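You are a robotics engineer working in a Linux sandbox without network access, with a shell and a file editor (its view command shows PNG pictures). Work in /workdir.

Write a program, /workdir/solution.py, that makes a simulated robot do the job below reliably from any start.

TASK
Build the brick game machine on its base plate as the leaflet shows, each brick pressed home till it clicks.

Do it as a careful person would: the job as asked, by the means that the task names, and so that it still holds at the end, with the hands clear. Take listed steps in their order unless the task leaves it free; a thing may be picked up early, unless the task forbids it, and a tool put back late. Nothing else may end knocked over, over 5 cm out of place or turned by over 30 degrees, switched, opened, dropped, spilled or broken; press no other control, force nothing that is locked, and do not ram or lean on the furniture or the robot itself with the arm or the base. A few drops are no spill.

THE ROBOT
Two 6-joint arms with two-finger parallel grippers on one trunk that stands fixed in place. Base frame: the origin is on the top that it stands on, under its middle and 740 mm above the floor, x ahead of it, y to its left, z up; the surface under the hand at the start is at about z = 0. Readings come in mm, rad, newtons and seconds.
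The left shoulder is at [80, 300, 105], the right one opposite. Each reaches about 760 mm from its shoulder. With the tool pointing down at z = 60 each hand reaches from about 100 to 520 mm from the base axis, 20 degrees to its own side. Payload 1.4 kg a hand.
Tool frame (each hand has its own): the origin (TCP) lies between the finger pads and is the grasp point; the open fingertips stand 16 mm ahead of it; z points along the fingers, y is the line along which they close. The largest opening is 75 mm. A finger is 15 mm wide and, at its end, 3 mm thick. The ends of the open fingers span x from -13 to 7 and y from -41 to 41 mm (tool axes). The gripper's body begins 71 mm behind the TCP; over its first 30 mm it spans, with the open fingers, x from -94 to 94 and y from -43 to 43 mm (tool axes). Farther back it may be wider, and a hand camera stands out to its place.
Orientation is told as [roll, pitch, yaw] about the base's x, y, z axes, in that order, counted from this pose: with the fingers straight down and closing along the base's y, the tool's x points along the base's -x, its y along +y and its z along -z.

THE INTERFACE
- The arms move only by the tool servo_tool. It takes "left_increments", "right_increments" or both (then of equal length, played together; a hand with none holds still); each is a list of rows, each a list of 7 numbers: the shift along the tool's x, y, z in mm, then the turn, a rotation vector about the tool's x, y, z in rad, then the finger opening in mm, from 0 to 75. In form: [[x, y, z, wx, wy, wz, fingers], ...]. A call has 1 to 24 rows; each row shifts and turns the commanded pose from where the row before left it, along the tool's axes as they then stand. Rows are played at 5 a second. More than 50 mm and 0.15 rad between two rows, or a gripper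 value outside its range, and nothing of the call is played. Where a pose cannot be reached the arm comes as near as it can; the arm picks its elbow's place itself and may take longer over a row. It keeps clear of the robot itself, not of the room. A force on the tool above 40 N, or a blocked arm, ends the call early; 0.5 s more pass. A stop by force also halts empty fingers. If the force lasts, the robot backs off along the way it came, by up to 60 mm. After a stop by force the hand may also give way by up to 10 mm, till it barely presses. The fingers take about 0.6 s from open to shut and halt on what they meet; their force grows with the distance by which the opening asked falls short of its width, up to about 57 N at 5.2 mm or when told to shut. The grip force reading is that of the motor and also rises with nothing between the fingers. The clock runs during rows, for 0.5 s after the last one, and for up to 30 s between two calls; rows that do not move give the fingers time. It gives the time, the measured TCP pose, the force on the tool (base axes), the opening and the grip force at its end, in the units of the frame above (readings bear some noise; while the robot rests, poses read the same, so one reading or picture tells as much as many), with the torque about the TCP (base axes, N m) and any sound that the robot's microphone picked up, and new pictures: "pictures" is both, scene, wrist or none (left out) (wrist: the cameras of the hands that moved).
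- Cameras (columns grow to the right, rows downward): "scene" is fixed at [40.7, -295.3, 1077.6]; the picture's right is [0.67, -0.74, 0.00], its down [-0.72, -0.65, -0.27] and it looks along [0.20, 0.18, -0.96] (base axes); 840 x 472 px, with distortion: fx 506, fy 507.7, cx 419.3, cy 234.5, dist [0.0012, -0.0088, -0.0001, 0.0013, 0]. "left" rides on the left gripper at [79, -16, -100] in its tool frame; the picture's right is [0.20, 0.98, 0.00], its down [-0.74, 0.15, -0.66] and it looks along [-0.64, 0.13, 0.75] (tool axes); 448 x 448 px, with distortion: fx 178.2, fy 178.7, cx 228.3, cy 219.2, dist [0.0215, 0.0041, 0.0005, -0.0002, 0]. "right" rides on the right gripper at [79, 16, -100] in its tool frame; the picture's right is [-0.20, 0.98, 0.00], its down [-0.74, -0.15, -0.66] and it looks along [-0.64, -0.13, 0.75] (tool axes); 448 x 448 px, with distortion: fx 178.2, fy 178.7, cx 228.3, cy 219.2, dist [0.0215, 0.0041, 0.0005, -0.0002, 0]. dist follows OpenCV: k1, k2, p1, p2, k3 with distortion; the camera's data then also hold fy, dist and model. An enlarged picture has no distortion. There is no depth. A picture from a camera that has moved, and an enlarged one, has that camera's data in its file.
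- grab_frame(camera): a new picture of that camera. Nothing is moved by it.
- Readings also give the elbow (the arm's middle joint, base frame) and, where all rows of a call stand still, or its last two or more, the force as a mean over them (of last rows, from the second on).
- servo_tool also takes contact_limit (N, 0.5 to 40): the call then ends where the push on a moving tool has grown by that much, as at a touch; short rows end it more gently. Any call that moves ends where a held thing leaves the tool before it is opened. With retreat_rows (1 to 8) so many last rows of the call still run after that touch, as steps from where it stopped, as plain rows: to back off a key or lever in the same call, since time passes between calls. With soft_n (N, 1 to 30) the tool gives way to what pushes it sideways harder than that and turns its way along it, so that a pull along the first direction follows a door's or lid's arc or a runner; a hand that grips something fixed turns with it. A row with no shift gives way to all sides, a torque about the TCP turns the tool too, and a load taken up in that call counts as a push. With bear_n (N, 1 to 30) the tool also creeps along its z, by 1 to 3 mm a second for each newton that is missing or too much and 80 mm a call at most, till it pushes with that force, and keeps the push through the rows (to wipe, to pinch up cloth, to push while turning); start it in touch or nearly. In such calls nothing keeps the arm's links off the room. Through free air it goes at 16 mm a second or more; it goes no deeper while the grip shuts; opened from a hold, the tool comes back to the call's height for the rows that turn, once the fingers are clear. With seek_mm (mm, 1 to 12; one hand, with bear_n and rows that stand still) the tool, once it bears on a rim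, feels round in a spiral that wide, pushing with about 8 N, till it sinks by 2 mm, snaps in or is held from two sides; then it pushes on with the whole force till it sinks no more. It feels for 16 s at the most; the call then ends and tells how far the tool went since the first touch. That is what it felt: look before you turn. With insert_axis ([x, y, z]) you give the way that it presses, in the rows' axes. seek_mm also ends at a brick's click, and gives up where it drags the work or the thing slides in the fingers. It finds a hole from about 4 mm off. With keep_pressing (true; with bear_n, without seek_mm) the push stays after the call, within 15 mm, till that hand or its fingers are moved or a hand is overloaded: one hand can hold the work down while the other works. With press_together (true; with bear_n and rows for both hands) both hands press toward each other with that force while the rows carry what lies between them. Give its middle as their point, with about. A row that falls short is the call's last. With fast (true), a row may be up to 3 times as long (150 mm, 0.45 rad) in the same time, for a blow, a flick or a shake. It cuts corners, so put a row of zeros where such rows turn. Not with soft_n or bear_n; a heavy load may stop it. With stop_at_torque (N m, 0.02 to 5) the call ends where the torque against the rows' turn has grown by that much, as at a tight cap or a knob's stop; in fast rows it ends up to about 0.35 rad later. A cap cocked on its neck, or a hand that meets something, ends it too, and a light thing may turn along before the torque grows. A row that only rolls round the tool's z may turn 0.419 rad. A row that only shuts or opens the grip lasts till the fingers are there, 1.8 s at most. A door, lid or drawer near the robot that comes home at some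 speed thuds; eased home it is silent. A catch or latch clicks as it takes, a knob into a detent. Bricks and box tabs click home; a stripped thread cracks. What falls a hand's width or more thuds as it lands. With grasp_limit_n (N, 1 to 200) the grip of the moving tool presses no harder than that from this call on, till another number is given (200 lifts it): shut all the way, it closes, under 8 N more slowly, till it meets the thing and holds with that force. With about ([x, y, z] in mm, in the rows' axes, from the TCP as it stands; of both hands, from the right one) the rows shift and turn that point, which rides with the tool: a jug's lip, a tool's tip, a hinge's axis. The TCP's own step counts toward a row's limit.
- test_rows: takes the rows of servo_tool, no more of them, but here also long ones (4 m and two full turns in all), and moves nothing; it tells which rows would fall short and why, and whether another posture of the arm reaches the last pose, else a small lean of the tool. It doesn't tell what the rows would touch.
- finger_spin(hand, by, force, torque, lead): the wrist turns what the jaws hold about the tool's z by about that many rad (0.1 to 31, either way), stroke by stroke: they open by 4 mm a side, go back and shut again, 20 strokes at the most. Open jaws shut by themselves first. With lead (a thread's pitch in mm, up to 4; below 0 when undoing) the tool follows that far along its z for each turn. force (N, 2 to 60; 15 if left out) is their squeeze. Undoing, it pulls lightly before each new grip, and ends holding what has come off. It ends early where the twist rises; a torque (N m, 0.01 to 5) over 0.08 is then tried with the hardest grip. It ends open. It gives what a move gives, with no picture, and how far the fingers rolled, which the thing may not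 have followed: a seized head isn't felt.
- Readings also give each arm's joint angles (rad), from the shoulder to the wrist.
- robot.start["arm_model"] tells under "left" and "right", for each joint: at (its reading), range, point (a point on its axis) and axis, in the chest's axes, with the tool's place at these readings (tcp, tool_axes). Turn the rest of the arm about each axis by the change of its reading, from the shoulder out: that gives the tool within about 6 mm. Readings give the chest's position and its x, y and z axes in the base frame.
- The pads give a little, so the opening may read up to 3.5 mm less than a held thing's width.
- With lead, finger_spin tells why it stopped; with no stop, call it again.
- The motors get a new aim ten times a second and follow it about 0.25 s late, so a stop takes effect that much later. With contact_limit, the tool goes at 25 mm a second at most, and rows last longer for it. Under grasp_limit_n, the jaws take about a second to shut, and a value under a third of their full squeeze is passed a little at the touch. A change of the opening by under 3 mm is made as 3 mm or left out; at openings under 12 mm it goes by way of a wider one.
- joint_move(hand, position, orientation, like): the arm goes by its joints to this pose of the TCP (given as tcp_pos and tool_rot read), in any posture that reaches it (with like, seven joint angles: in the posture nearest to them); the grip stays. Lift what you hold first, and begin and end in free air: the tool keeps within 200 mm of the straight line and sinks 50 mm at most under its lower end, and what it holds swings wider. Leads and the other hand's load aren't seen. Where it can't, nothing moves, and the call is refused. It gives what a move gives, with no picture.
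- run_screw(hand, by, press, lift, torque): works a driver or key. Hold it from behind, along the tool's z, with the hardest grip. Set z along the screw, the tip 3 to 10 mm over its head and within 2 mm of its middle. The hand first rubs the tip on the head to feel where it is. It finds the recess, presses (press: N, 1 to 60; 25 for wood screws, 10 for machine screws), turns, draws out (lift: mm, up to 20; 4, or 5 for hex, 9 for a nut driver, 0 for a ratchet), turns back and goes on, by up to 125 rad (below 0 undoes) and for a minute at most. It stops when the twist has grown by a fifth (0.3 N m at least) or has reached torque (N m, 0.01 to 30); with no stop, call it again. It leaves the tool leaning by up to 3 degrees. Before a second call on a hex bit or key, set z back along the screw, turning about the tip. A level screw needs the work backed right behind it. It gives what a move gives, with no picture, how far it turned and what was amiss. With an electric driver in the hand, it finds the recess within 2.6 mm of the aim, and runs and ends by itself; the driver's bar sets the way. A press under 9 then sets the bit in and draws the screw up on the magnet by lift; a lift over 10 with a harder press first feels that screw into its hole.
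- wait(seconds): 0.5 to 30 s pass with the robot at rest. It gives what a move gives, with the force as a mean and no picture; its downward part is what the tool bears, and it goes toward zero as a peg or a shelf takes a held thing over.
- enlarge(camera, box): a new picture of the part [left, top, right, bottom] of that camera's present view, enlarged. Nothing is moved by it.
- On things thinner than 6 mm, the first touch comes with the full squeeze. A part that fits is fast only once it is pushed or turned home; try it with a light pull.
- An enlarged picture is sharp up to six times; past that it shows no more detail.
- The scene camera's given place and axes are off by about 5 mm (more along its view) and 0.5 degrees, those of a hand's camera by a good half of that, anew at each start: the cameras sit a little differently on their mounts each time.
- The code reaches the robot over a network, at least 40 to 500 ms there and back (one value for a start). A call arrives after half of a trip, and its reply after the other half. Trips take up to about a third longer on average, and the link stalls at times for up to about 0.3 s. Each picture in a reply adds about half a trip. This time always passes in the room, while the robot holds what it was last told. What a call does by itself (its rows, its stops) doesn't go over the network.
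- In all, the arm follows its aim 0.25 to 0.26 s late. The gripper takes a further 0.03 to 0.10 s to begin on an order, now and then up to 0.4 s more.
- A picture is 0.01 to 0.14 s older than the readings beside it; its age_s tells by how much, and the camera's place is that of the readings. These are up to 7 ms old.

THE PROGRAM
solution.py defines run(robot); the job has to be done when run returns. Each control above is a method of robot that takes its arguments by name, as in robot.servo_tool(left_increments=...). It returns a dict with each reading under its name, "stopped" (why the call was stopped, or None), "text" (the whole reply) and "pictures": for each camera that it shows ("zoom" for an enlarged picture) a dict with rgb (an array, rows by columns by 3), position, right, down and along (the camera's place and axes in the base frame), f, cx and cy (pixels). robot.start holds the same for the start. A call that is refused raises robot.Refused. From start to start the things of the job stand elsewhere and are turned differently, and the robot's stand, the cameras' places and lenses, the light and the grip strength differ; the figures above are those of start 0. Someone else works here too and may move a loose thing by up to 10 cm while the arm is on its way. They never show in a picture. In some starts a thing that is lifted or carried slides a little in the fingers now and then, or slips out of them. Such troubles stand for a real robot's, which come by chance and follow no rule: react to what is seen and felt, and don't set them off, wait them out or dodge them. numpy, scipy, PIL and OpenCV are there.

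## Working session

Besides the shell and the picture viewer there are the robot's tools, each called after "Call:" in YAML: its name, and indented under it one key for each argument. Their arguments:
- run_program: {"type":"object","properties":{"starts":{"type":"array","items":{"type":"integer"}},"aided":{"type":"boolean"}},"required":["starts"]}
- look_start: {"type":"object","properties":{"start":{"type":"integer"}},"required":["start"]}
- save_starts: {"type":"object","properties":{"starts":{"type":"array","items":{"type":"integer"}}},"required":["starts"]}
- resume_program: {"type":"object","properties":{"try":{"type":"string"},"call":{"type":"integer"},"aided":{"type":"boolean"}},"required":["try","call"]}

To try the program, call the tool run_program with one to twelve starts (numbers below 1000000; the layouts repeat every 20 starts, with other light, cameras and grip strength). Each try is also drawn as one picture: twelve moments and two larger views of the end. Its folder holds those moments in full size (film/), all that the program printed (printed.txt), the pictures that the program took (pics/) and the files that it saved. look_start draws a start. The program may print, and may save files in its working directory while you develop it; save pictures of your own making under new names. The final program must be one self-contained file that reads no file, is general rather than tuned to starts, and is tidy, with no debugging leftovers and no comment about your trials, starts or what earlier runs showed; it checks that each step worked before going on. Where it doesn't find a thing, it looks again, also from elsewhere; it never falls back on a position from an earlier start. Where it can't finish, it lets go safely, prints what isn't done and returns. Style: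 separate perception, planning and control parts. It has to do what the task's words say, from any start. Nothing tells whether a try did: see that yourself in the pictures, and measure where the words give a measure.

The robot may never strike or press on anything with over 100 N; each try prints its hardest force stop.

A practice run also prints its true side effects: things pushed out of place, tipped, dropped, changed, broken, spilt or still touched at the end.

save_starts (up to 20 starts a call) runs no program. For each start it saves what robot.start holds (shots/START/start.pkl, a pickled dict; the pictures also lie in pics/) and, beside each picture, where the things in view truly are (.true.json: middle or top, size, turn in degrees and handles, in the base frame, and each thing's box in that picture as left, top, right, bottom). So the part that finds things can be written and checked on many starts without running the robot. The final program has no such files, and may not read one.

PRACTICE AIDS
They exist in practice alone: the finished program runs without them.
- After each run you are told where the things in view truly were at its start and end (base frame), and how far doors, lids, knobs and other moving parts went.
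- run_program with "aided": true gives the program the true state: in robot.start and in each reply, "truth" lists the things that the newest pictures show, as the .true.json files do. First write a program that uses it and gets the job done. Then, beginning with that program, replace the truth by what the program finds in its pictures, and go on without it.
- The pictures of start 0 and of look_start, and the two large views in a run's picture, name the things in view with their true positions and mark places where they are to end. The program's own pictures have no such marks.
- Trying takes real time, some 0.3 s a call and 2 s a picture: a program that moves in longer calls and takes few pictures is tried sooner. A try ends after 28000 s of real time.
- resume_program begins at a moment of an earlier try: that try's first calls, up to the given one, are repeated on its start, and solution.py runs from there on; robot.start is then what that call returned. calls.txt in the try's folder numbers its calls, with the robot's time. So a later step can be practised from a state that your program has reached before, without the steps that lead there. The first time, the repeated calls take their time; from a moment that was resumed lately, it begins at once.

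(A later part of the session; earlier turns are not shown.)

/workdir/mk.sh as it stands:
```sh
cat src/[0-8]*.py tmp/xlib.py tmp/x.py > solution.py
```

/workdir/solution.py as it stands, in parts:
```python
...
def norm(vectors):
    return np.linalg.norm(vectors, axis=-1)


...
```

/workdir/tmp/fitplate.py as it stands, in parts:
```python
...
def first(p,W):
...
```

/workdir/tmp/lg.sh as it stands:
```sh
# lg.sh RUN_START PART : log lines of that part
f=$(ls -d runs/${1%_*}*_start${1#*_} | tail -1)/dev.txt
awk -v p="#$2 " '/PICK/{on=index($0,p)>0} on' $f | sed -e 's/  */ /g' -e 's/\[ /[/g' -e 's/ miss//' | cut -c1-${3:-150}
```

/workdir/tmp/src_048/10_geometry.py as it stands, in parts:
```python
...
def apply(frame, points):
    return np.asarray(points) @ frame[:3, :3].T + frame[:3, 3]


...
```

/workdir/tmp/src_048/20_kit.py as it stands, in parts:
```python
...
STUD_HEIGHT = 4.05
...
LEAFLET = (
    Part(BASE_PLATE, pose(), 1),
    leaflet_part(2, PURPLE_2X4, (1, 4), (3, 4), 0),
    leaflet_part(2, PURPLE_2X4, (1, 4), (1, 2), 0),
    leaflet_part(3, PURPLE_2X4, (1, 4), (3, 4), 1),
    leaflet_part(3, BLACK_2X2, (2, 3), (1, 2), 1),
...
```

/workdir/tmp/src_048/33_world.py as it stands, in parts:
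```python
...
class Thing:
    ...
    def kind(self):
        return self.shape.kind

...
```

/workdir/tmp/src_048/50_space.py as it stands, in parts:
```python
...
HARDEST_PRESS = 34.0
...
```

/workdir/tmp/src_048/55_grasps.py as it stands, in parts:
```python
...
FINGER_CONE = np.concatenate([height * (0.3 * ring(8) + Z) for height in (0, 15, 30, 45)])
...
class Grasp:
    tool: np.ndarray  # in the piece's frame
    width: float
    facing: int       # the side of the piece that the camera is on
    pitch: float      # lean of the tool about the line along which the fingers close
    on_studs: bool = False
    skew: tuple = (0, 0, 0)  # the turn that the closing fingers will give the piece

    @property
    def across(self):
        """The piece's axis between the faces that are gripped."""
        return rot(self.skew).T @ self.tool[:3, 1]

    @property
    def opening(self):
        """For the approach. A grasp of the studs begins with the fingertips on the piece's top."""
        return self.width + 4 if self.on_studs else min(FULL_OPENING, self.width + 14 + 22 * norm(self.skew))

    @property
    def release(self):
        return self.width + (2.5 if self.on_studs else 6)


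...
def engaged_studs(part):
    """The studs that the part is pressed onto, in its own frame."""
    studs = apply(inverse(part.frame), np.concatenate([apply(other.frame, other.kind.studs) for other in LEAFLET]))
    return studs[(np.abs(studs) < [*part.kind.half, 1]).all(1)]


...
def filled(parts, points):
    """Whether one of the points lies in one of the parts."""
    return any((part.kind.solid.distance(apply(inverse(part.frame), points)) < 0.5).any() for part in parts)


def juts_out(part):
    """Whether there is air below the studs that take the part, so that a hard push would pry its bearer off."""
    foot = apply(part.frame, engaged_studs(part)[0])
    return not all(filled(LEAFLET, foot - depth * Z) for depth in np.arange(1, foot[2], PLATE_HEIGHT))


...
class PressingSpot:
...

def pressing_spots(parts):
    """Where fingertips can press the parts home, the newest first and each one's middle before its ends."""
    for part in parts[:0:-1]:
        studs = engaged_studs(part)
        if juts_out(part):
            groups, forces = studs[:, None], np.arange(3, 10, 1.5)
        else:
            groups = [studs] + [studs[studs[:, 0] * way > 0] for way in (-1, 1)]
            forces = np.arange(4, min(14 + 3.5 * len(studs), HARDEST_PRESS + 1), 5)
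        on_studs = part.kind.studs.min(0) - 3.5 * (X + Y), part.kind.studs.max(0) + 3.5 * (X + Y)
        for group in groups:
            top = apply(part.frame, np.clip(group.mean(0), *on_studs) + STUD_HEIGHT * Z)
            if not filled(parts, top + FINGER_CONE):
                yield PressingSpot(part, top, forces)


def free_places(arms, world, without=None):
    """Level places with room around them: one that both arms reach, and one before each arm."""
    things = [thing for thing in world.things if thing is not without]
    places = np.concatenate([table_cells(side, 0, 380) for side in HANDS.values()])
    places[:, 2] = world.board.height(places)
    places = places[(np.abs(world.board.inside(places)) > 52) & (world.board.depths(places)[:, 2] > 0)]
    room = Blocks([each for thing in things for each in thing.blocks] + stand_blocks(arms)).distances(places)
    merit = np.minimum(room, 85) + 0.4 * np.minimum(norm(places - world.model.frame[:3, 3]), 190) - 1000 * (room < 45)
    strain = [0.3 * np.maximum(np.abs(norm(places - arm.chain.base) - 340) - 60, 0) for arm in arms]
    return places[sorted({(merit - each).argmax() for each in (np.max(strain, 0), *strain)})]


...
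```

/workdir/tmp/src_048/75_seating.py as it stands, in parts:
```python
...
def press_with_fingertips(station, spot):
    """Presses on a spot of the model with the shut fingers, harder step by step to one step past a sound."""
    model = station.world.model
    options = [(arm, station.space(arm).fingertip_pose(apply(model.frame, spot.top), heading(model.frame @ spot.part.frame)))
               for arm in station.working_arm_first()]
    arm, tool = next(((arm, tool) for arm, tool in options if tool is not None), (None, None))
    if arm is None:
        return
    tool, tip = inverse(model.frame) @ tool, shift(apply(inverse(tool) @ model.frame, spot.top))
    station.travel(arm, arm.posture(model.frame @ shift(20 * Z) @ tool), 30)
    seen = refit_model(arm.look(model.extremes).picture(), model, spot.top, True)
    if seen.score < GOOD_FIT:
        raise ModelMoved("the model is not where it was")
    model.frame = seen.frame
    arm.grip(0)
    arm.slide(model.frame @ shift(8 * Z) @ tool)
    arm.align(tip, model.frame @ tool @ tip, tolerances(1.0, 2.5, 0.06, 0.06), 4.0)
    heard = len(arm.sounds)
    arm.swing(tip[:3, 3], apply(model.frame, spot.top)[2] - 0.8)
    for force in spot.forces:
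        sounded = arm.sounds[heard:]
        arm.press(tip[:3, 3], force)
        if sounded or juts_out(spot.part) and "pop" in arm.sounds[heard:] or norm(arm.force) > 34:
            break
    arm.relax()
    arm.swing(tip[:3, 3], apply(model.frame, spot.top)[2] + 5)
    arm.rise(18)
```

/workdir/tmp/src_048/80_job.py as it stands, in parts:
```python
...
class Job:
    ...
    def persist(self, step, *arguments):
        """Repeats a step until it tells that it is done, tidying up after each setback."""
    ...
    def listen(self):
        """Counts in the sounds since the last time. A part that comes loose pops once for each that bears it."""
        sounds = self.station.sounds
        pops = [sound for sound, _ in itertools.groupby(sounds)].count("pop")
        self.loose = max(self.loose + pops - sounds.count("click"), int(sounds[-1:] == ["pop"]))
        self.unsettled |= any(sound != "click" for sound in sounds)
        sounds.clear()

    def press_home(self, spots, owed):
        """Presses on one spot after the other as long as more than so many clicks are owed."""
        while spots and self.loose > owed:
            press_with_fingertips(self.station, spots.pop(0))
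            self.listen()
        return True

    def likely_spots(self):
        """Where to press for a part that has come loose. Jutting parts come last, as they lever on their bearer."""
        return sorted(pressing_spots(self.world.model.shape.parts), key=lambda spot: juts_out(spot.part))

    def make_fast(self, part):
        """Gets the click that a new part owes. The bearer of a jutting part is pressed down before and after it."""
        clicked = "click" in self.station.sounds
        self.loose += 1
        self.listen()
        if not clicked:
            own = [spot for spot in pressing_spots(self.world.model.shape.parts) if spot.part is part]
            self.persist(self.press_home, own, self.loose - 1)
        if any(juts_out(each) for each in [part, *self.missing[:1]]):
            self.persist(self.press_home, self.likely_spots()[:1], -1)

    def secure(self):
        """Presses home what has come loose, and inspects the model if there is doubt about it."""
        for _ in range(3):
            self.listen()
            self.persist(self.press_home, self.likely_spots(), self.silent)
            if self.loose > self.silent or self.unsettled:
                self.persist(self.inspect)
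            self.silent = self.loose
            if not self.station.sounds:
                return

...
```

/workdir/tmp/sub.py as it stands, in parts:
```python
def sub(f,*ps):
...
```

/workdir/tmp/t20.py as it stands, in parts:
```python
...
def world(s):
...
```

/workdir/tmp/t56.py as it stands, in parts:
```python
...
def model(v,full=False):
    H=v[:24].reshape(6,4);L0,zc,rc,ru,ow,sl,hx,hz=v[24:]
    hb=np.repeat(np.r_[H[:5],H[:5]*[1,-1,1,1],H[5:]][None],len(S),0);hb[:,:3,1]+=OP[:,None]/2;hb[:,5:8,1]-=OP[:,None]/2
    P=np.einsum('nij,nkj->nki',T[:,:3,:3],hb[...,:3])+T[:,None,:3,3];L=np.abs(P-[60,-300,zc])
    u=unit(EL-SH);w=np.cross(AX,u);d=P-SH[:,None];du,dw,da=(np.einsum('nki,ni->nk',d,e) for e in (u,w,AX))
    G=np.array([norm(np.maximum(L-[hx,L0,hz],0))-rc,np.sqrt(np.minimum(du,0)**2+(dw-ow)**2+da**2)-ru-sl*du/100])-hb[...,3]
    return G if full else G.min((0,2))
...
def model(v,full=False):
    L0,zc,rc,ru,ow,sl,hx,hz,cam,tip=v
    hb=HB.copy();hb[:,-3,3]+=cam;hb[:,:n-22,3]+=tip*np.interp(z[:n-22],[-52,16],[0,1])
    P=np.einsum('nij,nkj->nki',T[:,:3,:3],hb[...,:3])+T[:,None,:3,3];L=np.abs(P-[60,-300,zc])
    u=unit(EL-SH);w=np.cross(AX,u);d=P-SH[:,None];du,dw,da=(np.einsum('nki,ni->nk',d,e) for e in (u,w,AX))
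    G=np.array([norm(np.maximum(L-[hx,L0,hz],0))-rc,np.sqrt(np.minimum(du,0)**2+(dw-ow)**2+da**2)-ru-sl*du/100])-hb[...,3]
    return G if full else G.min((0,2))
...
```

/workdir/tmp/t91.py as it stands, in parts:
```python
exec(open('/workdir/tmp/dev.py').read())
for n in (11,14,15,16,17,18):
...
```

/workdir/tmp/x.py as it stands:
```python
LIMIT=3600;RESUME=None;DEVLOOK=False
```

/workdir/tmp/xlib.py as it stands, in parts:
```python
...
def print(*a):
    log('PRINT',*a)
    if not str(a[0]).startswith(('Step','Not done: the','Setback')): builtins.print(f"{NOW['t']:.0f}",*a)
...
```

View /workdir/tmp/a.png

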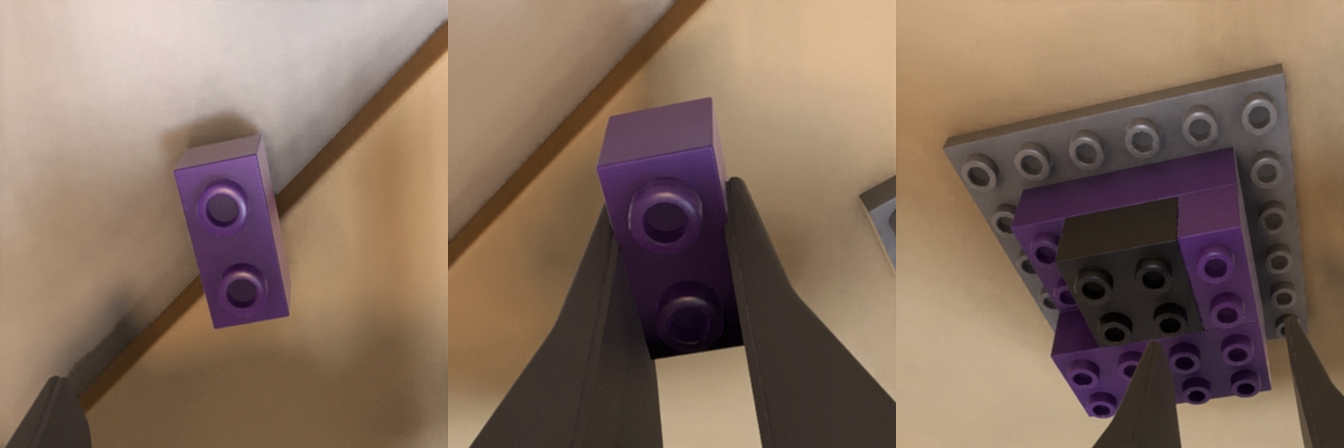

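```bash
cd /workdir && cat > tmp/e86.py <<'E'
exec(open('/workdir/tmp/sub.py').read())
E
cat tmp/sub.py; sed -n 45,99p src/20_kit.py; cat > tmp/t94.py <<'E'
exec(open('/workdir/tmp/dev.py').read())
for n in range(12,19):
    print(n-1,[(LEAFLET.index(s.part),s.top.round().tolist()[:2]) for s in pressing_spots(LEAFLET[:n])])
E
python3 tmp/t94.py
```

```text
def sub(f,*ps):
    s=open(f).read()
    for a,b in zip(ps[::2],ps[1::2]):
        if isinstance(a,tuple):
            i=s.index(a[0]);j=s.index(a[1],i) if a[1] else len(s);s=s[:i]+b+s[j:]
        else:
            assert a in s,a;s=s.replace(a,b)
    open(f,'w').write(s)
        self.extremes = np.r_[self.solid.corners, stud_tops.reshape(-1, 3)]


BASE_PLATE = Kind("grey base plate", "grey", 6, 6, PLATE_HEIGHT)
PURPLE_2X4 = Kind("purple 2x4 brick", "purple", 4, 2, BRICK_HEIGHT)
PURPLE_1X4 = Kind("purple 1x4 brick", "purple", 4, 1, BRICK_HEIGHT)
PURPLE_1X2 = Kind("purple 1x2 brick", "purple", 2, 1, BRICK_HEIGHT)
PURPLE_PLATE = Kind("purple 2x4 plate", "purple", 4, 2, PLATE_HEIGHT)
BLACK_2X2 = Kind("black 2x2 brick", "black", 2, 2, BRICK_HEIGHT)
BLACK_PLATE = Kind("black 2x4 plate", "black", 4, 2, PLATE_HEIGHT)
TEAL_2X4 = Kind("teal 2x4 brick", "teal", 4, 2, BRICK_HEIGHT)
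TEAL_SLOPE = Kind("teal sloped brick", "teal", 4, 2, BRICK_HEIGHT, "slope")
YELLOW_2X4 = Kind("yellow 2x4 brick", "yellow", 4, 2, BRICK_HEIGHT)
WHITE_PLATE = Kind("white 1x2 plate", "white", 2, 1, PLATE_HEIGHT)
RED_ROUND = Kind("red round brick", "red", 1, 1, BRICK_HEIGHT, "round")


@dataclass(eq=False)
class Part:
    """A piece at its place in the frame of the base plate."""
    kind: Kind
    frame: np.ndarray
    step: int = 0


def leaflet_part(step, kind, columns, rows, bricks_below, plates_below=0):
    """Columns count 0 to 5 from the left, rows 0 to 5 from the machine's front."""
    position = [(np.mean(columns) - 2.5) * PITCH, (np.mean(rows) - 2.5) * PITCH,
                bricks_below * BRICK_HEIGHT + (1 + plates_below) * PLATE_HEIGHT]
    runs_backward = np.ptp(rows) > np.ptp(columns)
    return Part(kind, pose(rot(Z * np.pi / 2 * runs_backward), position), step)


# Within a step the rear piece comes first, so that the front one does not hide it from the camera.
LEAFLET = (
    Part(BASE_PLATE, pose(), 1),
    leaflet_part(2, PURPLE_2X4, (1, 4), (3, 4), 0),
    leaflet_part(2, PURPLE_2X4, (1, 4), (1, 2), 0),
    leaflet_part(3, PURPLE_2X4, (1, 4), (3, 4), 1),
    leaflet_part(3, BLACK_2X2, (2, 3), (1, 2), 1),
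    leaflet_part(4, PURPLE_1X2, (1, 1), (1, 2), 1),
    leaflet_part(4, PURPLE_1X2, (4, 4), (1, 2), 1),
    leaflet_part(5, PURPLE_2X4, (1, 2), (1, 4), 2),
    leaflet_part(5, PURPLE_2X4, (3, 4), (1, 4), 2),
    leaflet_part(6, PURPLE_1X4, (1, 4), (4, 4), 3),
    leaflet_part(6, TEAL_SLOPE, (1, 4), (2, 3), 3),
    leaflet_part(7, BLACK_PLATE, (1, 4), (0, 1), 3),
    leaflet_part(8, WHITE_PLATE, (3, 4), (0, 0), 3, 1),
    leaflet_part(8, RED_ROUND, (1, 1), (0, 0), 3, 1),
    leaflet_part(9, TEAL_2X4, (1, 4), (3, 4), 4),
    leaflet_part(10, PURPLE_1X4, (1, 4), (4, 4), 5),
    leaflet_part(10, YELLOW_2X4, (1, 4), (2, 3), 5),
    leaflet_part(11, PURPLE_PLATE, (1, 4), (3, 4), 6),
)
KIT = collections.Counter(part.kind for part in LEAFLET[1:])
11 [(11, [-0.0, -24.0]), (11, [-16.0, -24.0]), (11, [16.0, -24.0]), (10, [0.0, 4.0]), (10, [-16.0, 4.0]), (10, [16.0, 4.0]), (9, [0.0, 24.0]), (9, [-16.0, 24.0]), (9, [16.0, 24.0])]
12 [(12, [8.0, -40.0]), (12, [24.0, -40.0]), (11, [-0.0, -24.0]), (11, [-16.0, -24.0]), (11, [16.0, -24.0]), (10, [0.0, 4.0]), (10, [-16.0, 4.0]), (10, [16.0, 4.0]), (9, [0.0, 24.0]), (9, [-16.0, 24.0]), (9, [16.0, 24.0])]
13 [(13, [-24.0, -40.0]), (12, [8.0, -40.0]), (12, [24.0, -40.0]), (11, [-0.0, -24.0]), (11, [-16.0, -24.0]), (11, [16.0, -24.0]), (10, [0.0, 4.0]), (10, [-16.0, 4.0]), (10, [16.0, 4.0]), (9, [0.0, 24.0]), (9, [-16.0, 24.0]), (9, [16.0, 24.0])]
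14 [(14, [0.0, 16.0]), (14, [-16.0, 16.0]), (14, [16.0, 16.0]), (13, [-24.0, -40.0]), (12, [8.0, -40.0]), (12, [24.0, -40.0]), (11, [-0.0, -24.0]), (11, [-16.0, -24.0]), (11, [16.0, -24.0])]
15 [(15, [0.0, 24.0]), (15, [-16.0, 24.0]), (15, [16.0, 24.0]), (13, [-24.0, -40.0]), (12, [8.0, -40.0]), (12, [24.0, -40.0]), (11, [-0.0, -24.0]), (11, [-16.0, -24.0]), (11, [16.0, -24.0])]
16 [(16, [0.0, 8.0]), (16, [-16.0, 8.0]), (16, [16.0, 8.0]), (15, [0.0, 24.0]), (15, [-16.0, 24.0]), (15, [16.0, 24.0]), (13, [-24.0, -40.0]), (12, [8.0, -40.0]), (12, [24.0, -40.0])]
17 [(17, [0.0, 16.0]), (17, [-16.0, 16.0]), (17, [16.0, 16.0]), (13, [-24.0, -40.0]), (12, [8.0, -40.0]), (12, [24.0, -40.0])]
```

```bash
cd /workdir && cat > tmp/e86.py <<'E'
exec(open('/workdir/tmp/sub.py').read())
sub('/workdir/src/55_grasps.py',('def pressing_spots(parts):','def free_places('),'''def spots_on(part, parts):
    """Where fingertips can press one of the parts home, its middle before its ends."""
    studs = engaged_studs(part)
    if juts_out(part):
        groups, forces = studs[:, None], np.arange(3, 10, 1.5)
    else:
        groups = [studs] + [studs[studs[:, 0] * way > 0] for way in (-1, 1)]
        forces = np.arange(4, min(14 + 3.5 * len(studs), HARDEST_PRESS + 1), 5)
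    on_studs = part.kind.studs.min(0) - 3.5 * (X + Y), part.kind.studs.max(0) + 3.5 * (X + Y)
    tops = [apply(part.frame, np.clip(group.mean(0), *on_studs) + STUD_HEIGHT * Z) for group in groups]
    return [PressingSpot(part, top, forces) for top in tops if not filled(parts, top + FINGER_CONE)]


def spots_on_bearer(part, parts):
    foot = apply(part.frame, engaged_studs(part)) - Z
    return [spot for other in parts if filled([other], foot) for spot in spots_on(other, parts)]


def spots_for_loose_part(parts):
    """The newest part's first. Jutting parts come last, and only while their bearer can be pressed as well."""
    return [spot for part in sorted(parts[:0:-1], key=juts_out) if not juts_out(part) or spots_on_bearer(part, parts)
            for spot in spots_on(part, parts)]


''')
sub('/workdir/src/80_job.py',
'''    @property
    def missing(self):
        built = self.world.model.shape.parts if self.world.model else ()
        return [part for part in LEAFLET[1:] if part not in built]
''','''    @property
    def built(self):
        return self.world.model.shape.parts if self.world.model else ()

    @property
    def missing(self):
        return [part for part in LEAFLET[1:] if part not in self.built]
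''',
('    def press_home(self, spots, owed):','    def secure(self):'),'''    def press_home(self, spots, owed):
        """Presses on one spot after the other as long as more than so many clicks are owed."""
        while spots and self.loose > owed:
            spot = spots.pop(0)
            press_with_fingertips(self.station, spot)
            self.listen()
            self.steady_bearer(spot.part)
        return True

    def steady_bearer(self, part):
        """Each push on a jutting part levers on its bearer, which is therefore pressed down again."""
        if juts_out(part):
            self.persist(self.press_home, spots_on_bearer(part, self.built)[:1], -1)

    def make_fast(self, part):
        """Gets the click that a new part owes."""
        clicked = "click" in self.station.sounds
        self.loose += 1
        self.listen()
        self.steady_bearer(part)
        if not clicked:
            self.persist(self.press_home, spots_on(part, self.built), self.loose - 1)

''',
'self.likely_spots()','spots_for_loose_part(self.built)')
E
python3 tmp/e86.py; cat > tmp/t94.py <<'E'
exec(open('/workdir/tmp/dev.py').read())
for n in range(12,19):
    print(n-1,[LEAFLET.index(s.part) for s in spots_for_loose_part(LEAFLET[:n])],[[(LEAFLET.index(s.part),s.top.round().tolist()) for s in spots_on_bearer(LEAFLET[k],LEAFLET[:n])[:1]] for k in (12,13)])
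E
python3 tmp/t94.py; grep -n "pressing_spots\|likely_spots" src/*.py tmp/xlib.py; sh tmp/lg.sh 048_700 12 | grep -v " tip \|found\|grasp err" | head -60
```

```text
11 [11, 11, 11, 10, 10, 10, 9, 9, 9] [[(11, [-0.0, -24.0, 74.0])], [(11, [-0.0, -24.0, 74.0])]]
12 [11, 11, 11, 10, 10, 10, 9, 9, 9, 12, 12] [[(11, [-0.0, -24.0, 74.0])], [(11, [-0.0, -24.0, 74.0])]]
13 [11, 11, 11, 10, 10, 10, 9, 9, 9, 13, 12, 12] [[(11, [-0.0, -24.0, 74.0])], [(11, [-0.0, -24.0, 74.0])]]
14 [14, 14, 14, 11, 11, 11, 13, 12, 12] [[(11, [-0.0, -24.0, 74.0])], [(11, [-0.0, -24.0, 74.0])]]
15 [15, 15, 15, 11, 11, 11, 13, 12, 12] [[(11, [-0.0, -24.0, 74.0])], [(11, [-0.0, -24.0, 74.0])]]
16 [16, 16, 16, 15, 15, 15] [[], []]
17 [17, 17, 17] [[], []]
[1190 c902 v265] PICK #12 white 1x2 plate [150. -58. 7.] y138 t0 s0.88 right own 37 cost 4.7 facing 3 pitch -0.15 studs True skew 0.00 None
[1220 c929 v271] held 24.2 0.69 [0.17 -0.28 -1.4 1.14 -1.36 -3.49]
[1223 c931 v272] appro 24.0 [1.83 -2.21 27.96 0.15 0.61 -0.31] 0.67 0.71 F [-4.6 -0.2 -4.1] W [277.9 -251.9 79.2] [-0.4 -0.3] d0.0
[1228 c936 v273] land 0 [-1.35 0.5 7.27 0.23 -0.23 -0.74] 0.65 0.62 F [-2.8 -0.2 0.9] W [277.1 -251.6 79.1] [-0.2 -0.5] d-0.5
[1230 c938 v274] land 0 [-0.27 1.42 7.13 -1.2 -0.63 -0.69] 0.66 0.63 F [0. 0.4 0.8] W [277.1 -251.8 79. ] [-0.1 -0.6] d-0.4
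[1232 c940 v275] land 0 [0.56 -1.2 7.16 -1.54 -0.58 0.09] 0.66 0.61 F [-1.8 -0.5 0.2] W [277.3 -252.8 79.1] [-0.2 -0.4] d-0.2
[1233 c942 v276] land 0 [0.21 -0.46 7.18 -1.53 -0.25 -0.05] 0.65 0.61 F [-0.3 -0.7 -0.3] W [278.2 -252.2 79.4] [-0.3 -0.1] d-0.2
[1236 c945 v277] land 0 [0.19 -0.21 4.89 -0.43 -0.23 0.05] 0.67 0.60 F [-3.6 -1.3 3.4] W [277.7 -251.7 79.1] [-0.4 -0.1] d-0.2
[1238 c946 v277] HEARD pop, pop | ['push', 'press']
[1238 c947 v278] push 3.5 [0.25 -0.48 4.3 0.59 -0.06 -0.26] 0.66 0.56 F [-3.5 -1.9 3.2] W [277.1 -251.8 78.9] [-0.4 0.5] d-0.2
[1241 c950 v279] caugh 0 [0.31 -0.62 10.32 -0.84 -0.3 -0.12] 0.71 0.61 F [2.7 1.7 -0.8] W [277.8 -252.1 79.3] [-0.4 0.3] d-0.5
[1241 c950 v279] PRINT Setback: a part of the model has come loose
[1280 c977 v281] HEARD click | ['press_with_fingertips', 'press']
[1287 c982 v281] FINGERTIP black 2x4 plate [-0. -24. 74.] True
[1287 c982 v281] inspect_model
[1289 c984 v282] PICK #12 white 1x2 plate [144. -55. 7.] y151 t1 s0.85 right own 48 cost 5.9 facing 3 pitch -0.15 studs True skew 0.00 None
[1322 c1014 v289] held 24.2 0.67 [-0.16 -1.2 -1.07 1.03 0.39 -1.66]
[1326 c1016 v290] appro 14.0 [6.09 -2.43 27.14 -0.61 0.33 -0.2 ] 0.68 0.72 F [-5.8 -0.2 -3.7] W [278.4 -253.5 79.2] [-0.2 -0.2] d0.0
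[1331 c1021 v291] land 0 [-1.8 -1.89 7.75 -0.05 -0.25 0.01] 0.68 0.62 F [-2.1 -0.2 0. ] W [276.4 -251.5 79.6] [-0.2 -0.1] d-0.1
[1332 c1023 v292] land 0 [-1.27 1.32 8.61 -2.09 -0.43 -0.01] 0.65 0.63 F [0.1 -0.5 -0.7] W [276.9 -252.4 79.2] [-0.1 -0.4] d-0.4
[1334 c1025 v293] land 0 [-0.38 0.22 6.83 -1.69 -0.32 0.25] 0.66 0.61 F [-0.6 -0.6 -1.2] W [277.1 -252.3 79.3] [-0.1 -0.3] d-0.1
[1335 c1027 v294] land 0 [0.11 -1.11 6.8 -1.83 -0.49 -0.31] 0.66 0.61 F [0.3 0.1 0.1] W [277.1 -253.2 79.8] [-0.1 -0.2] d-0.2
[1337 c1029 v295] land 0 [-0.12 1.09 6.78 -1.64 -0.34 -0.1 ] 0.65 0.62 F [-0.2 1.3 -0.1] W [278.1 -252.8 79.7] [-0.1 -0.1] d-0.1
[1338 c1031 v296] land 0 [-0.07 0.55 6.9 -1.93 -0.38 -0.15] 0.66 0.64 F [0.1 -1.6 0.4] W [277.4 -252.3 79.3] [-0.1 -0.5] d0.1
[1340 c1033 v297] land 0 [-0.05 -0.73 6.82 -2. -0.44 -0.12] 0.68 0.62 F [-0.4 -1. 0. ] W [277. -252.4 79.6] [-0.1 -0.2] d-0.0
[1343 c1036 v298] land 0 [-0.08 -0.45 4.84 -0.89 -0.36 -0.22] 0.67 0.56 F [-5.4 -1.2 3.7] W [276.7 -252.9 78.9] [-0.2 -0.2] d-0.0
[1345 c1037 v298] HEARD pop, pop | ['push', 'press']
[1345 c1038 v299] push 3.5 [-0.05 -0.63 4.7 -0.53 -0.34 -0.24] 0.67 0.54 F [-2.7 -1. 3.5] W [276.5 -253.3 79. ] [-0.3 -0.1] d-0.1
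[1348 c1041 v300] caugh 0 [0.01 -0.87 11.96 -2.26 -0.69 -0.16] 0.72 0.66 F [2.9 0.3 0.2] W [277.1 -253.3 79.6] [-0.1 -0.3] d0.1
[1348 c1041 v300] PRINT Setback: a part of the model has come loose
[1387 c1068 v302] HEARD click | ['press_with_fingertips', 'press']
[1393 c1073 v302] FINGERTIP black 2x4 plate [-0. -24. 74.] True
[1393 c1073 v302] inspect_model
[1395 c1075 v303] PICK #12 white 1x2 plate [149. -60. 7.] y151 t1 s0.87 right own 40 cost 8.4 facing 3 pitch -0.30 studs True skew 0.00 None
[1418 c1092 v307] held 24.2 0.67 [0.08 -3.55 -0.06 -0.85 -0.12 0.23]
[1421 c1094 v308] appro 14.0 [0.04 0.59 25.69 -0.04 0.29 -0.59] 0.71 0.71 F [-3.8 -0.7 -5. ] W [278.2 -252.7 79. ] [-0.3 -0.2] d0.0
[1426 c1099 v309] land 0 [-0.98 -1.11 6.74 -0.25 0.16 -0.15] 0.72 0.66 F [-3.1 -0.7 0.2] W [277.1 -251.5 79.1] [-0.1 -0.5] d-0.1
[1427 c1101 v310] land 0 [-0.01 -0.33 8.67 -1.34 -0.01 -0.16] 0.71 0.66 F [-0.3 0.1 -0.2] W [277.4 -251.4 78.8] [-0.2 -0.5] d-0.0
[1430 c1104 v311] land 0 [-0.1 -0.17 4.8 0.73 0.07 -0.3 ] 0.75 0.65 F [-5.3 -1.3 3.5] W [277.1 -251.4 78.8] [-0.1 -0.4] d-0.2
[1433 c1105 v311] HEARD pop, pop | ['push', 'press']
[1433 c1106 v312] push 3.5 [-0.15 -0.26 4.6 1.42 -0.03 -0.23] 0.77 0.64 F [-4.2 -1.7 4.2] W [277. -251.8 78.8] [-0.1 -0.2] d-0.0
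[1435 c1109 v313] caugh 0 [0.02 -0.74 11.62 -0.14 -0.06 -0.39] 0.74 0.68 F [3. -0.6 0.8] W [277. -251.9 79. ] [-0.1 -0.4] d-0.5
[1435 c1109 v313] PRINT Setback: a part of the model has come loose
[1476 c1137 v315] HEARD click | ['press_with_fingertips', 'press']
[1483 c1142 v315] FINGERTIP black 2x4 plate [-0. -24. 74.] True
[1483 c1142 v315] inspect_model
[1485 c1144 v316] PICK #12 white 1x2 plate [151. -58. 7.] y150 t1 s0.87 right own 76 cost 10.0 facing 3 pitch 0.15 studs True skew 0.00 None
[1506 c1161 v320] held 24.2 0.57 [-0.12 -1.08 -1.12 -2.77 0.64 0.3 ]
[1509 c1163 v321] appro 19.0 [1.27 -2.98 28.07 1.26 -0.23 -0.35] 0.62 0.74 F [-4.6 -1. -3.1] W [275.8 -253.7 80.5] [-0.3 -0.6] d0.0
[1514 c1168 v322] land 0 [-0.76 1.06 8.1 -0.93 0.64 -0.16] 0.64 0.66 F [-2.3 -1.1 0.3] W [274.7 -252.2 80.8] [-0.4 -0.7] d-0.1
[1516 c1170 v323] land 0 [-0.2 -0.26 7.31 -1.23 0.79 -0.37] 0.65 0.65 F [1.7 -0.1 0.1] W [274.9 -252.5 81. ] [-0.3 -0.7] d0.0
[1518 c1172 v324] land 0 [0.2 0.46 4.06 -0.1 0.79 -0.59] 0.63 0.64 F [-2.9 -1.7 1.2] W [274.9 -253.2 80.8] [-0.3 -0.8] d0.0
[1520 c1174 v325] push 3.5 [0.2 0.44 3.54 -0.02 0.75 -0.57] 0.63 0.65 F [-3.3 -0.3 2.8] W [275.2 -253.3 80.5] [-0.4 -0.8] d0.0
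[1522 c1176 v326] push 5.0 [0.2 0.43 3.31 -0.26 0.42 -0.35] 0.66 0.65 F [-2.6 -1.6 4.4] W [275.8 -253.1 80.1] [-0.4 -0.7] d-0.1
[1525 c1178 v327] push 7.0 [0.21 0.36 1.29 0.02 0.37 -0.31] 0.67 0.65 F [-1.2 -0.2 5. ] W [276.5 -253.2 80.3] [-0.4 -0.4] d0.0
[1527 c1179 v327] HEARD click | ['push', 'press']
[1527 c1180 v328] push 9.0 [0.25 0.37 0.88 -0.13 0.39 -0.23] 0.61 0.64 F [-3.5 -0.2 7.5] W [276.9 -252.9 79.7] [-0.4 -0.4] d0.0
[1530 c1182 v329] push 11.0 [0.22 0.38 0.79 -0.59 0.34 -0.26] 0.61 0.64 F [-2. -0.9 10.5] W [277. -252.8 79.6] [-0.4 -0.4] d0.1
[1536 c1187 v329] SEATED white 1x2 plate
[1561 c1203 v330] FINGERTIP black 2x4 plate [-0. -24. 74.] False
```

```bash
cd /workdir && echo "LIMIT=1400;RESUME=('048_start712',698);DEVLOOK=False" > tmp/x.py && sh mk.sh && python3 -m pyflakes solution.py 2>&1 | head
```

```text
python3.13: No module named pyflakes
```

Call:
resume_program:
  try: "048_start712"
  call: 698

```text
start 712: the program ran to its end; ended at 1401 s after 368 calls; force stops 0; side effects: none; picture: runs/049_start712/film.png
truly, at the start (base frame, mm): grey base plate middle [336.0, -84.0, 14.0], turned 91.0 degrees; purple two-by-four brick middle [383.0, 24.0, 21.0], turned -68.0 degrees; purple two-by-four brick middle [371.0, 117.0, 21.0], turned 85.0 degrees; black two-by-two brick middle [385.0, -165.0, 21.0], turned -162.0 degrees; purple two-by-four brick middle [459.0, 239.0, 21.0], turned -48.0 degrees; purple one-by-two brick middle [243.0, -485.0, 21.0], turned -126.0 degrees; purple one-by-two brick middle [232.0, -82.0, 21.0], turned 88.0 degrees; purple two-by-four brick middle [458.0, -121.0, 21.0], turned -173.0 degrees; purple two-by-four brick middle [322.0, 104.0, 21.0], turned 92.0 degrees; purple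 one-by-four brick middle [146.0, -349.0, 12.0], turned -105.0 degrees; teal two-by-four sloped brick middle [396.0, -444.0, 21.0], turned 95.0 degrees; black two-by-four building plate middle [472.0, -405.0, 14.0], turned -63.0 degrees; red round brick middle [144.0, 189.0, 12.0], turned 52.0 degrees; white one-by-two building plate middle [237.0, -131.0, 14.0], turned -157.0 degrees; teal two-by-four brick middle [321.0, -266.0, 21.0], turned 93.0 degrees; purple one-by-four brick middle [124.0, 78.0, 12.0], turned 135.0 degrees
truly, at the end (base frame, mm): grey base plate middle [337.0, -84.0, 14.0], turned 92.0 degrees; purple two-by-four brick middle [321.0, -85.0, 27.0], turned -88.0 degrees; purple two-by-four brick middle [338.0, -100.0, 66.0], turned 2.0 degrees; purple two-by-four brick middle [353.0, -83.0, 46.0], turned -88.0 degrees; purple one-by-two brick middle [322.0, -109.0, 46.0], turned 3.0 degrees; purple two-by-four brick middle [353.0, -83.0, 27.0], turned -88.0 degrees; purple two-by-four brick middle [336.0, -68.0, 66.0], turned -178.0 degrees; purple one-by-four brick middle [146.0, -349.0, 12.0], turned -105.0 degrees; teal two-by-four sloped brick middle [337.0, -84.0, 85.0], turned -178.0 degrees; black two-by-four building plate middle [305.0, -85.0, 78.0], turned -88.0 degrees; red round brick middle [296.0, -62.0, 91.0], turned 102.0 degrees; white one-by-two building plate middle [298.0, -102.0, 85.0], turned 93.0 degrees; teal two-by-four brick middle [353.0, -83.0, 104.0], turned 92.0 degrees; purple one-by-four brick middle [361.0, -83.0, 85.0], turned 92.0 degrees; yellow two-by-four brick middle [311.0, -191.0, 21.0], turned -168.0 degrees; purple two-by-four building plate middle [372.0, 210.0, 14.0], turned -30.0 degrees
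1401 LIMIT
built 14 t 1401 cpu 27
```

```bash
cd /workdir && python3 tmp/sm.py 049; echo "LIMIT=1500;RESUME=('048_start708',767);DEVLOOK=False" > tmp/x.py && sh mk.sh
```

```text
049_712: 12R8ppCppf! 13L8p3pppf!CXXFCXFf!f!f!f!f!f!CF(insp) 14R4pppp{LIMIT} T 1401
```

Call:
resume_program:
  try: "048_start708"
  call: 767

```text
start 708: the program ran to its end; ended at 1500 s after 328 calls; force stops 0; side effects: cabinet is still touched; picture: runs/050_start708/film.png
truly, at the start (base frame, mm): grey base plate middle [319.0, -134.0, 14.0], turned -124.0 degrees; purple two-by-four brick middle [472.0, 128.0, 21.0], turned 3.0 degrees; purple two-by-four brick middle [321.0, 280.0, 21.0], turned 137.0 degrees; black two-by-two brick middle [324.0, 108.0, 21.0], turned 136.0 degrees; purple two-by-four brick middle [388.0, 52.0, 21.0], turned -176.0 degrees; purple one-by-two brick middle [250.0, -280.0, 21.0], turned -78.0 degrees; purple two-by-four brick middle [443.0, -38.0, 21.0], turned -151.0 degrees; purple two-by-four brick middle [213.0, 286.0, 16.0], turned 83.0 degrees; purple one-by-four brick middle [203.0, -482.0, 17.0], turned 129.0 degrees; teal two-by-four sloped brick middle [314.0, -345.0, 21.0], turned 173.0 degrees; black two-by-four building plate middle [380.0, -431.0, 14.0], turned 173.0 degrees; red round brick middle [211.0, -101.0, 12.0], turned -55.0 degrees; white one-by-two building plate middle [187.0, -256.0, 5.0], turned -3.0 degrees; teal two-by-four brick middle [321.0, -266.0, 21.0], turned 93.0 degrees; purple one-by-four brick middle [216.0, 213.0, 19.0], turned 41.0 degrees; yellow two-by-four brick middle [471.0, -402.0, 21.0], turned -114.0 degrees
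truly, at the end (base frame, mm): grey base plate middle [323.0, -139.0, 14.0], turned -124.0 degrees; purple two-by-four brick middle [336.0, -148.0, 46.0], turned 56.0 degrees; purple two-by-four brick middle [332.0, -126.0, 66.0], turned 146.0 degrees; black two-by-two brick middle [310.0, -130.0, 46.0], turned 56.0 degrees; purple two-by-four brick middle [310.0, -130.0, 27.0], turned 56.0 degrees; purple one-by-two brick middle [296.0, -150.0, 46.0], turned 146.0 degrees; purple two-by-four brick middle [314.0, -152.0, 66.0], turned -34.0 degrees; teal two-by-four sloped brick middle [323.0, -139.0, 85.0], turned 146.0 degrees; black two-by-four building plate middle [297.0, -121.0, 78.0], turned -124.0 degrees; red round brick middle [304.0, -97.0, 91.0], turned 43.0 degrees; white one-by-two building plate middle [281.0, -130.0, 85.0], turned 55.0 degrees; teal two-by-four brick middle [336.0, -148.0, 104.0], turned -124.0 degrees; purple one-by-four brick middle [343.0, -153.0, 123.0], turned 56.0 degrees; yellow two-by-four brick middle [323.0, -139.0, 123.0], turned -124.0 degrees; purple two-by-four building plate middle [423.0, 297.0, 12.0], turned -109.0 degrees; beige project board middle [375.0, -115.0, 5.0], turned -90.0 degrees
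1500 LIMIT
built 15 t 1500 cpu 24
```

```bash
cd /workdir && python3 tmp/sm.py 050
```

```text
050_708: 12R4p3pp3ppppCppf! 13R5p4pppCppf! 14R5ppCpp 15L> 15R4ppCpp 16R5pp{LIMIT} T 1500
```

```bash
cd /workdir && sh tmp/lg.sh 049_712 13 | grep -v " land \|found" | awk '/FINGERTIP/{n++} n<3 || n>8 || /FINGERTIP/' | head -60
```

```text
[1005 c777 v18] PICK #13 red round brick [136. 191. 19.] y-3 t0 s0.80 left own 33 cost 3.1 facing 0 pitch 0.15 studs False skew 0.00 None
[1020 c789 v21] grasp err [-1.13 0.14 0.19 -0.56 0.51 0.49] pulses 2 s0.69
[1024 c793 v22] held 14.3 0.62 [-0.66 -0.65 -0.01 -1.42 -0.52 -0.01]
[1028 c795 v23] appro 0 [-0.62 -0.53 28.04 0.59 -0.98 -0.16] 0.74 0.70 F [-4.8 7.6 -4. ] W [299.8 -60.2 79.7] [0.2 -0.6] d0.0
[1049 c818 v32] push 3.5 [0.07 -0.06 6.26 0.1 -0.31 -3.88] 0.71 0.57 F [0.1 1.2 4.6] W [298. -58.1 79.8] [0.4 -0.5] d-0.1
[1055 c822 v32] offset [-0.15 0. ] after [0.95 0.12]
[1060 c829 v36] push 3.5 [-0.3 0.12 3.07 0.55 0.04 -2.71] 0.69 0.59 F [-2.4 3.6 3.1] W [298.3 -57. 79.1] [0.2 -0.4] d-1.1
[1063 c831 v37] push 5.0 [-0.22 0.09 0.59 0.91 -0.24 -2.75] 0.62 0.60 F [-2.2 2.8 4.5] W [298.3 -56.6 78.7] [0.1 -0.4] d-1.3
[1066 c833 v38] push 6.5 [-0.24 0.1 0.58 0.96 -0.16 -2.75] 0.61 0.60 F [-0.7 1.6 6.9] W [298.8 -56.4 78.5] [0.1 -0.3] d-1.2
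[1075 c840 v38] SEATED red round brick
[1091 c850 v39] tip 4.0 F [1.6 -2.7 8.1] [-0.2 -25.2 73.1]
[1093 c851 v39] tip 9.0 F [-1.7 3.4 9. ] [-0.3 -25.7 72.2]
[1095 c852 v39] tip 14.0 F [-3.4 4.9 13.2] [-0.3 -25.9 71. ]
[1097 c853 v39] tip 19.0 F [-3.6 7. 18.4] [-0.3 -26.3 69.9]
[1099 c854 v39] tip 24.0 F [-1.5 4.3 25. ] [-1. -27.8 66.9]
[1107 c860 v39] FINGERTIP black 2x4 plate [-0. -24. 74.] False
[1123 c873 v40] tip 3.0 F [-4.2 5. 1.8] [-25. -40.9 93.9]
[1125 c874 v40] tip 4.5 F [0.1 -0.6 7.7] [-24.8 -40.9 93.9]
[1128 c875 v40] HEARD click | ['press_with_fingertips', 'press']
[1128 c875 v40] tip 6.0 F [-3.6 3.9 6.7] [-24.9 -42. 93. ]
[1130 c876 v40] HEARD pop, pop | ['press_with_fingertips', 'press']
[1130 c876 v40] tip 7.5 F [-4.4 6. 6.8] [-24.9 -43.2 92.3]
[1135 c881 v40] FINGERTIP red round brick [-24. -40. 94.] True
[1150 c892 v41] tip 4.0 F [-0.4 1.4 6.6] [0.7 -25.4 74.8]
[1152 c893 v41] tip 9.0 F [-0.7 0.4 11.2] [1.3 -26.9 72.9]
[1154 c894 v41] HEARD click | ['press_with_fingertips', 'press']
[1154 c894 v41] tip 14.0 F [-3.5 4.7 17.1] [1.2 -26.4 71.5]
[1156 c895 v41] HEARD pop | ['press_with_fingertips', 'press']
[1156 c895 v41] tip 19.0 F [-2.8 6.2 19.1] [1.3 -26.9 70.2]
[1162 c900 v41] FINGERTIP black 2x4 plate [-0. -24. 74.] True
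[1192 c921 v42] FINGERTIP black 2x4 plate [-0. -24. 74.] False
[1217 c937 v43] FINGERTIP black 2x4 plate [-16. -24. 74.] False
[1244 c956 v44] FINGERTIP black 2x4 plate [16. -24. 74.] False
[1272 c974 v45] FINGERTIP teal sloped brick [0. 4. 87.] False
[1302 c994 v46] FINGERTIP teal sloped brick [-16. 4. 87.] False
[1330 c1012 v47] FINGERTIP teal sloped brick [16. 4. 87.] False
[1337 c1018 v48] HEARD click | ['press_with_fingertips', 'swing']
[1339 c1019 v48] tip 4.0 F [-4.2 4.7 5.2] [-0.6 24.5 84.1]
[1344 c1023 v48] FINGERTIP purple 1x4 brick [0. 24. 87.] True
[1344 c1023 v48] inspect_model
```

```bash
cd /workdir && python3 tmp/sm.py 037 040 041 046 048 049 | tr ' ' '\n' | awk '/^0[0-9][0-9]_/{r=$0} /X/{print r,substr($0,1,70)}'
```

```text
037_301: 7R6ppppCXFf!f!CF(insp)
037_303: 12R3X1ppppCFf!CF(insp)
037_303: 16R4ppXpCFf!f!CF(insp)
037_309: 7LX1C3ppCpp(insp)
037_309: 12L5ppXp4ppp{moved}(find)(insp)
037_315:{FORCE} 16R4pppppppp5pppp3ppppp4pppppp4pppppp6pppXp8pppppppp8ppppppppCFf!f!f!f
037_315:{FORCE} 17L3ppppCFf!f!f!f!CFf!f!f!XXXCXF(insp){The
040_400: 6R13pppppppCpXCF(insp)
040_406: 12R3X1pppppCpCF(insp)
040_414: 7R6ppppppCXFf!f!f!f!f!CF(insp)
040_414: 12R2X1pppppCFCF(insp)
040_415: 4L6pXpCCF(insp)
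040_417: 6RX4ppCppf!f!f!CF(insp)
041_501: 7R5ppppXf!CFf!f!f!f!CF(insp)
041_502: 12R1X3p{a
041_504: 15R6pppXp{a
041_506: 12R3p4pppXXpCFCF(insp)
041_509: 6R4X1ppCppf!f!f!CF(insp)
041_512: 12R4p4pp4pXXp{a
041_514: 12R3p2X4X1ppppCFCF(insp)
041_519: 12L5XXp{a
041_519: 12R1X6p{a
046_603: 12R5Xpf!f!CFf!f!f!x3CF(insp)
046_605: 12L3X1p{a
046_610: 12R4X1p{a
046_613: 7LX3C1ppCpp(insp)
046_613: 12L1X6ppppf!CFCF(insp)
046_615: 12L3X1ppCppCF(insp)
046_616: 1L6ppCpXpCF(insp)
046_617: 12R5XXp{a
046_617: 17R6X1pCppCF(insp)
048_700: 12R5XXp{a
048_700: 12R8XXp{a
048_700: 12R3XXp{a
048_708: 12R4pp5pp5ppppXf!CXFCFf!f!f!x3f!f!(insp)
048_710: 6R>XCF(insp)
048_710: 13R14X7p{a
048_711: 12R5ppCXpCF(insp)
048_712: 12R4ppppXCFXf!CFf!f!f!x3f!f!(insp)
048_714: 12R6p5ppppCXCFf!(insp)
048_719: 10R4pXpCFf!f!f!CF(insp)
049_712: 13L8p3pppf!CXXFCXFf!f!f!f!f!f!CF(insp)
```

```bash
cd /workdir && cat > tmp/e87.py <<'E'
exec(open('/workdir/tmp/sub.py').read())
sub('/workdir/src/75_seating.py',
'''if sounded or juts_out(spot.part) and "pop" in arm.sounds[heard:] or norm(arm.force) > 34:''',
'''if sounded or juts_out(spot.part) and arm.sounds[heard:] or norm(arm.force) > HARDEST_PRESS:''',
'''"""Presses on a spot of the model with the shut fingers, harder step by step to one step past a sound."""''',
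'''"""Presses on a spot with the shut fingers, harder step by step up to a sound, and once more unless it juts out."""''')
E
python3 tmp/e87.py; cat src/[0-8]*.py > solution.py
cat > tmp/lint.py <<'E'
import ast,re,collections,builtins
s=open('/workdir/solution.py').read();t=ast.parse(s)
names=collections.Counter(re.findall(r'[A-Za-z_]\w*',s))
defs=set()
for n in ast.walk(t):
    if isinstance(n,(ast.FunctionDef,ast.ClassDef)):defs.add(n.name)
    elif isinstance(n,ast.Name) and isinstance(n.ctx,ast.Store):defs.add(n.id)
    elif isinstance(n,ast.Attribute) and isinstance(n.ctx,ast.Store):defs.add(n.attr)
    elif isinstance(n,ast.arg):defs.add(n.arg)
    elif isinstance(n,ast.alias):defs.add((n.asname or n.name).split('.')[0])
print('once:',[d for d in defs if names[d]<2])
print('undefined:',{n.id for n in ast.walk(t) if isinstance(n,ast.Name) and n.id not in defs and not hasattr(builtins,n.id)})
for f in ast.walk(t):
    if isinstance(f,ast.FunctionDef):
        st={n.id for n in ast.walk(f) if isinstance(n,ast.Name) and isinstance(n.ctx,ast.Store)}|{a.arg for a in f.args.args}
        ld={n.id for n in ast.walk(f) if isinstance(n,ast.Name) and isinstance(n.ctx,ast.Load)}
        u=st-ld-{'_','self'}
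        if u:print('unused in',f.name,u)
print('longest',max(map(len,s.split('\n'))),'lines',s.count('\n'))
E
python3 tmp/lint.py; grep -n -i -E "open\(|pickle|truth|imwrite|\.save|/workdir|trial|debug|start [0-9]|earlier run|todo" solution.py; grep -n "print(" solution.py; grep -n -A1 "^# ====" solution.py | grep -v "====" | grep "# "
```

```text
once: []
undefined: {'trouble'}
longest 131 lines 2734
575:            trials = draws[:, None] + random.normal(size=(len(draws), 24, 6)) * np.minimum(0.6 * step / reach, 0.6)
576:            trials[:, 0] = draws
577:            results = merit(trials.reshape(-1, 6)).reshape(len(draws), -1)
578:            draws, merits = trials[np.arange(len(draws)), results.argmax(1)], results.max(1)
742:    def footprint(self):
2186:            print(f"The {part.kind.name} is not in its place")
2591:                print(f"Setback: {trouble}")
2607:                print(f"Setback: {trouble}")
2709:            print(f"Step {self.newest.step}: the {self.newest.kind.name} is on")
2722:            print(f"Not confirmed: {self.loose} of the parts gave no click, even when pressed again")
2724:            print(f"Not done: the {part.kind.name} of step {part.step} is not built in")
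2733:            print(f"Giving up: {trouble}")
22-# Geometry
124-# Models of the arms and grippers
250-# The kit and the leaflet
349-# Perception: fitting brick models to the edges in a picture
642-# What is known of the table
815-# Perception: finding the board and the things on the table
1000-# Perception: calibration from the fingertips and from things seen in several views
1068-# Perception: keeping track of things
1166-# Planning: free space, routes and viewpoints
1423-# Planning: grasps, and the way of each piece from the table to its place
1744-# Control: one soft arm with its gripper and camera
1988-# Control: taking the arms about the table and looking around
2194-# Control: taking a piece and setting it down
2319-# Control: pressing a piece home
2559-# The job
```

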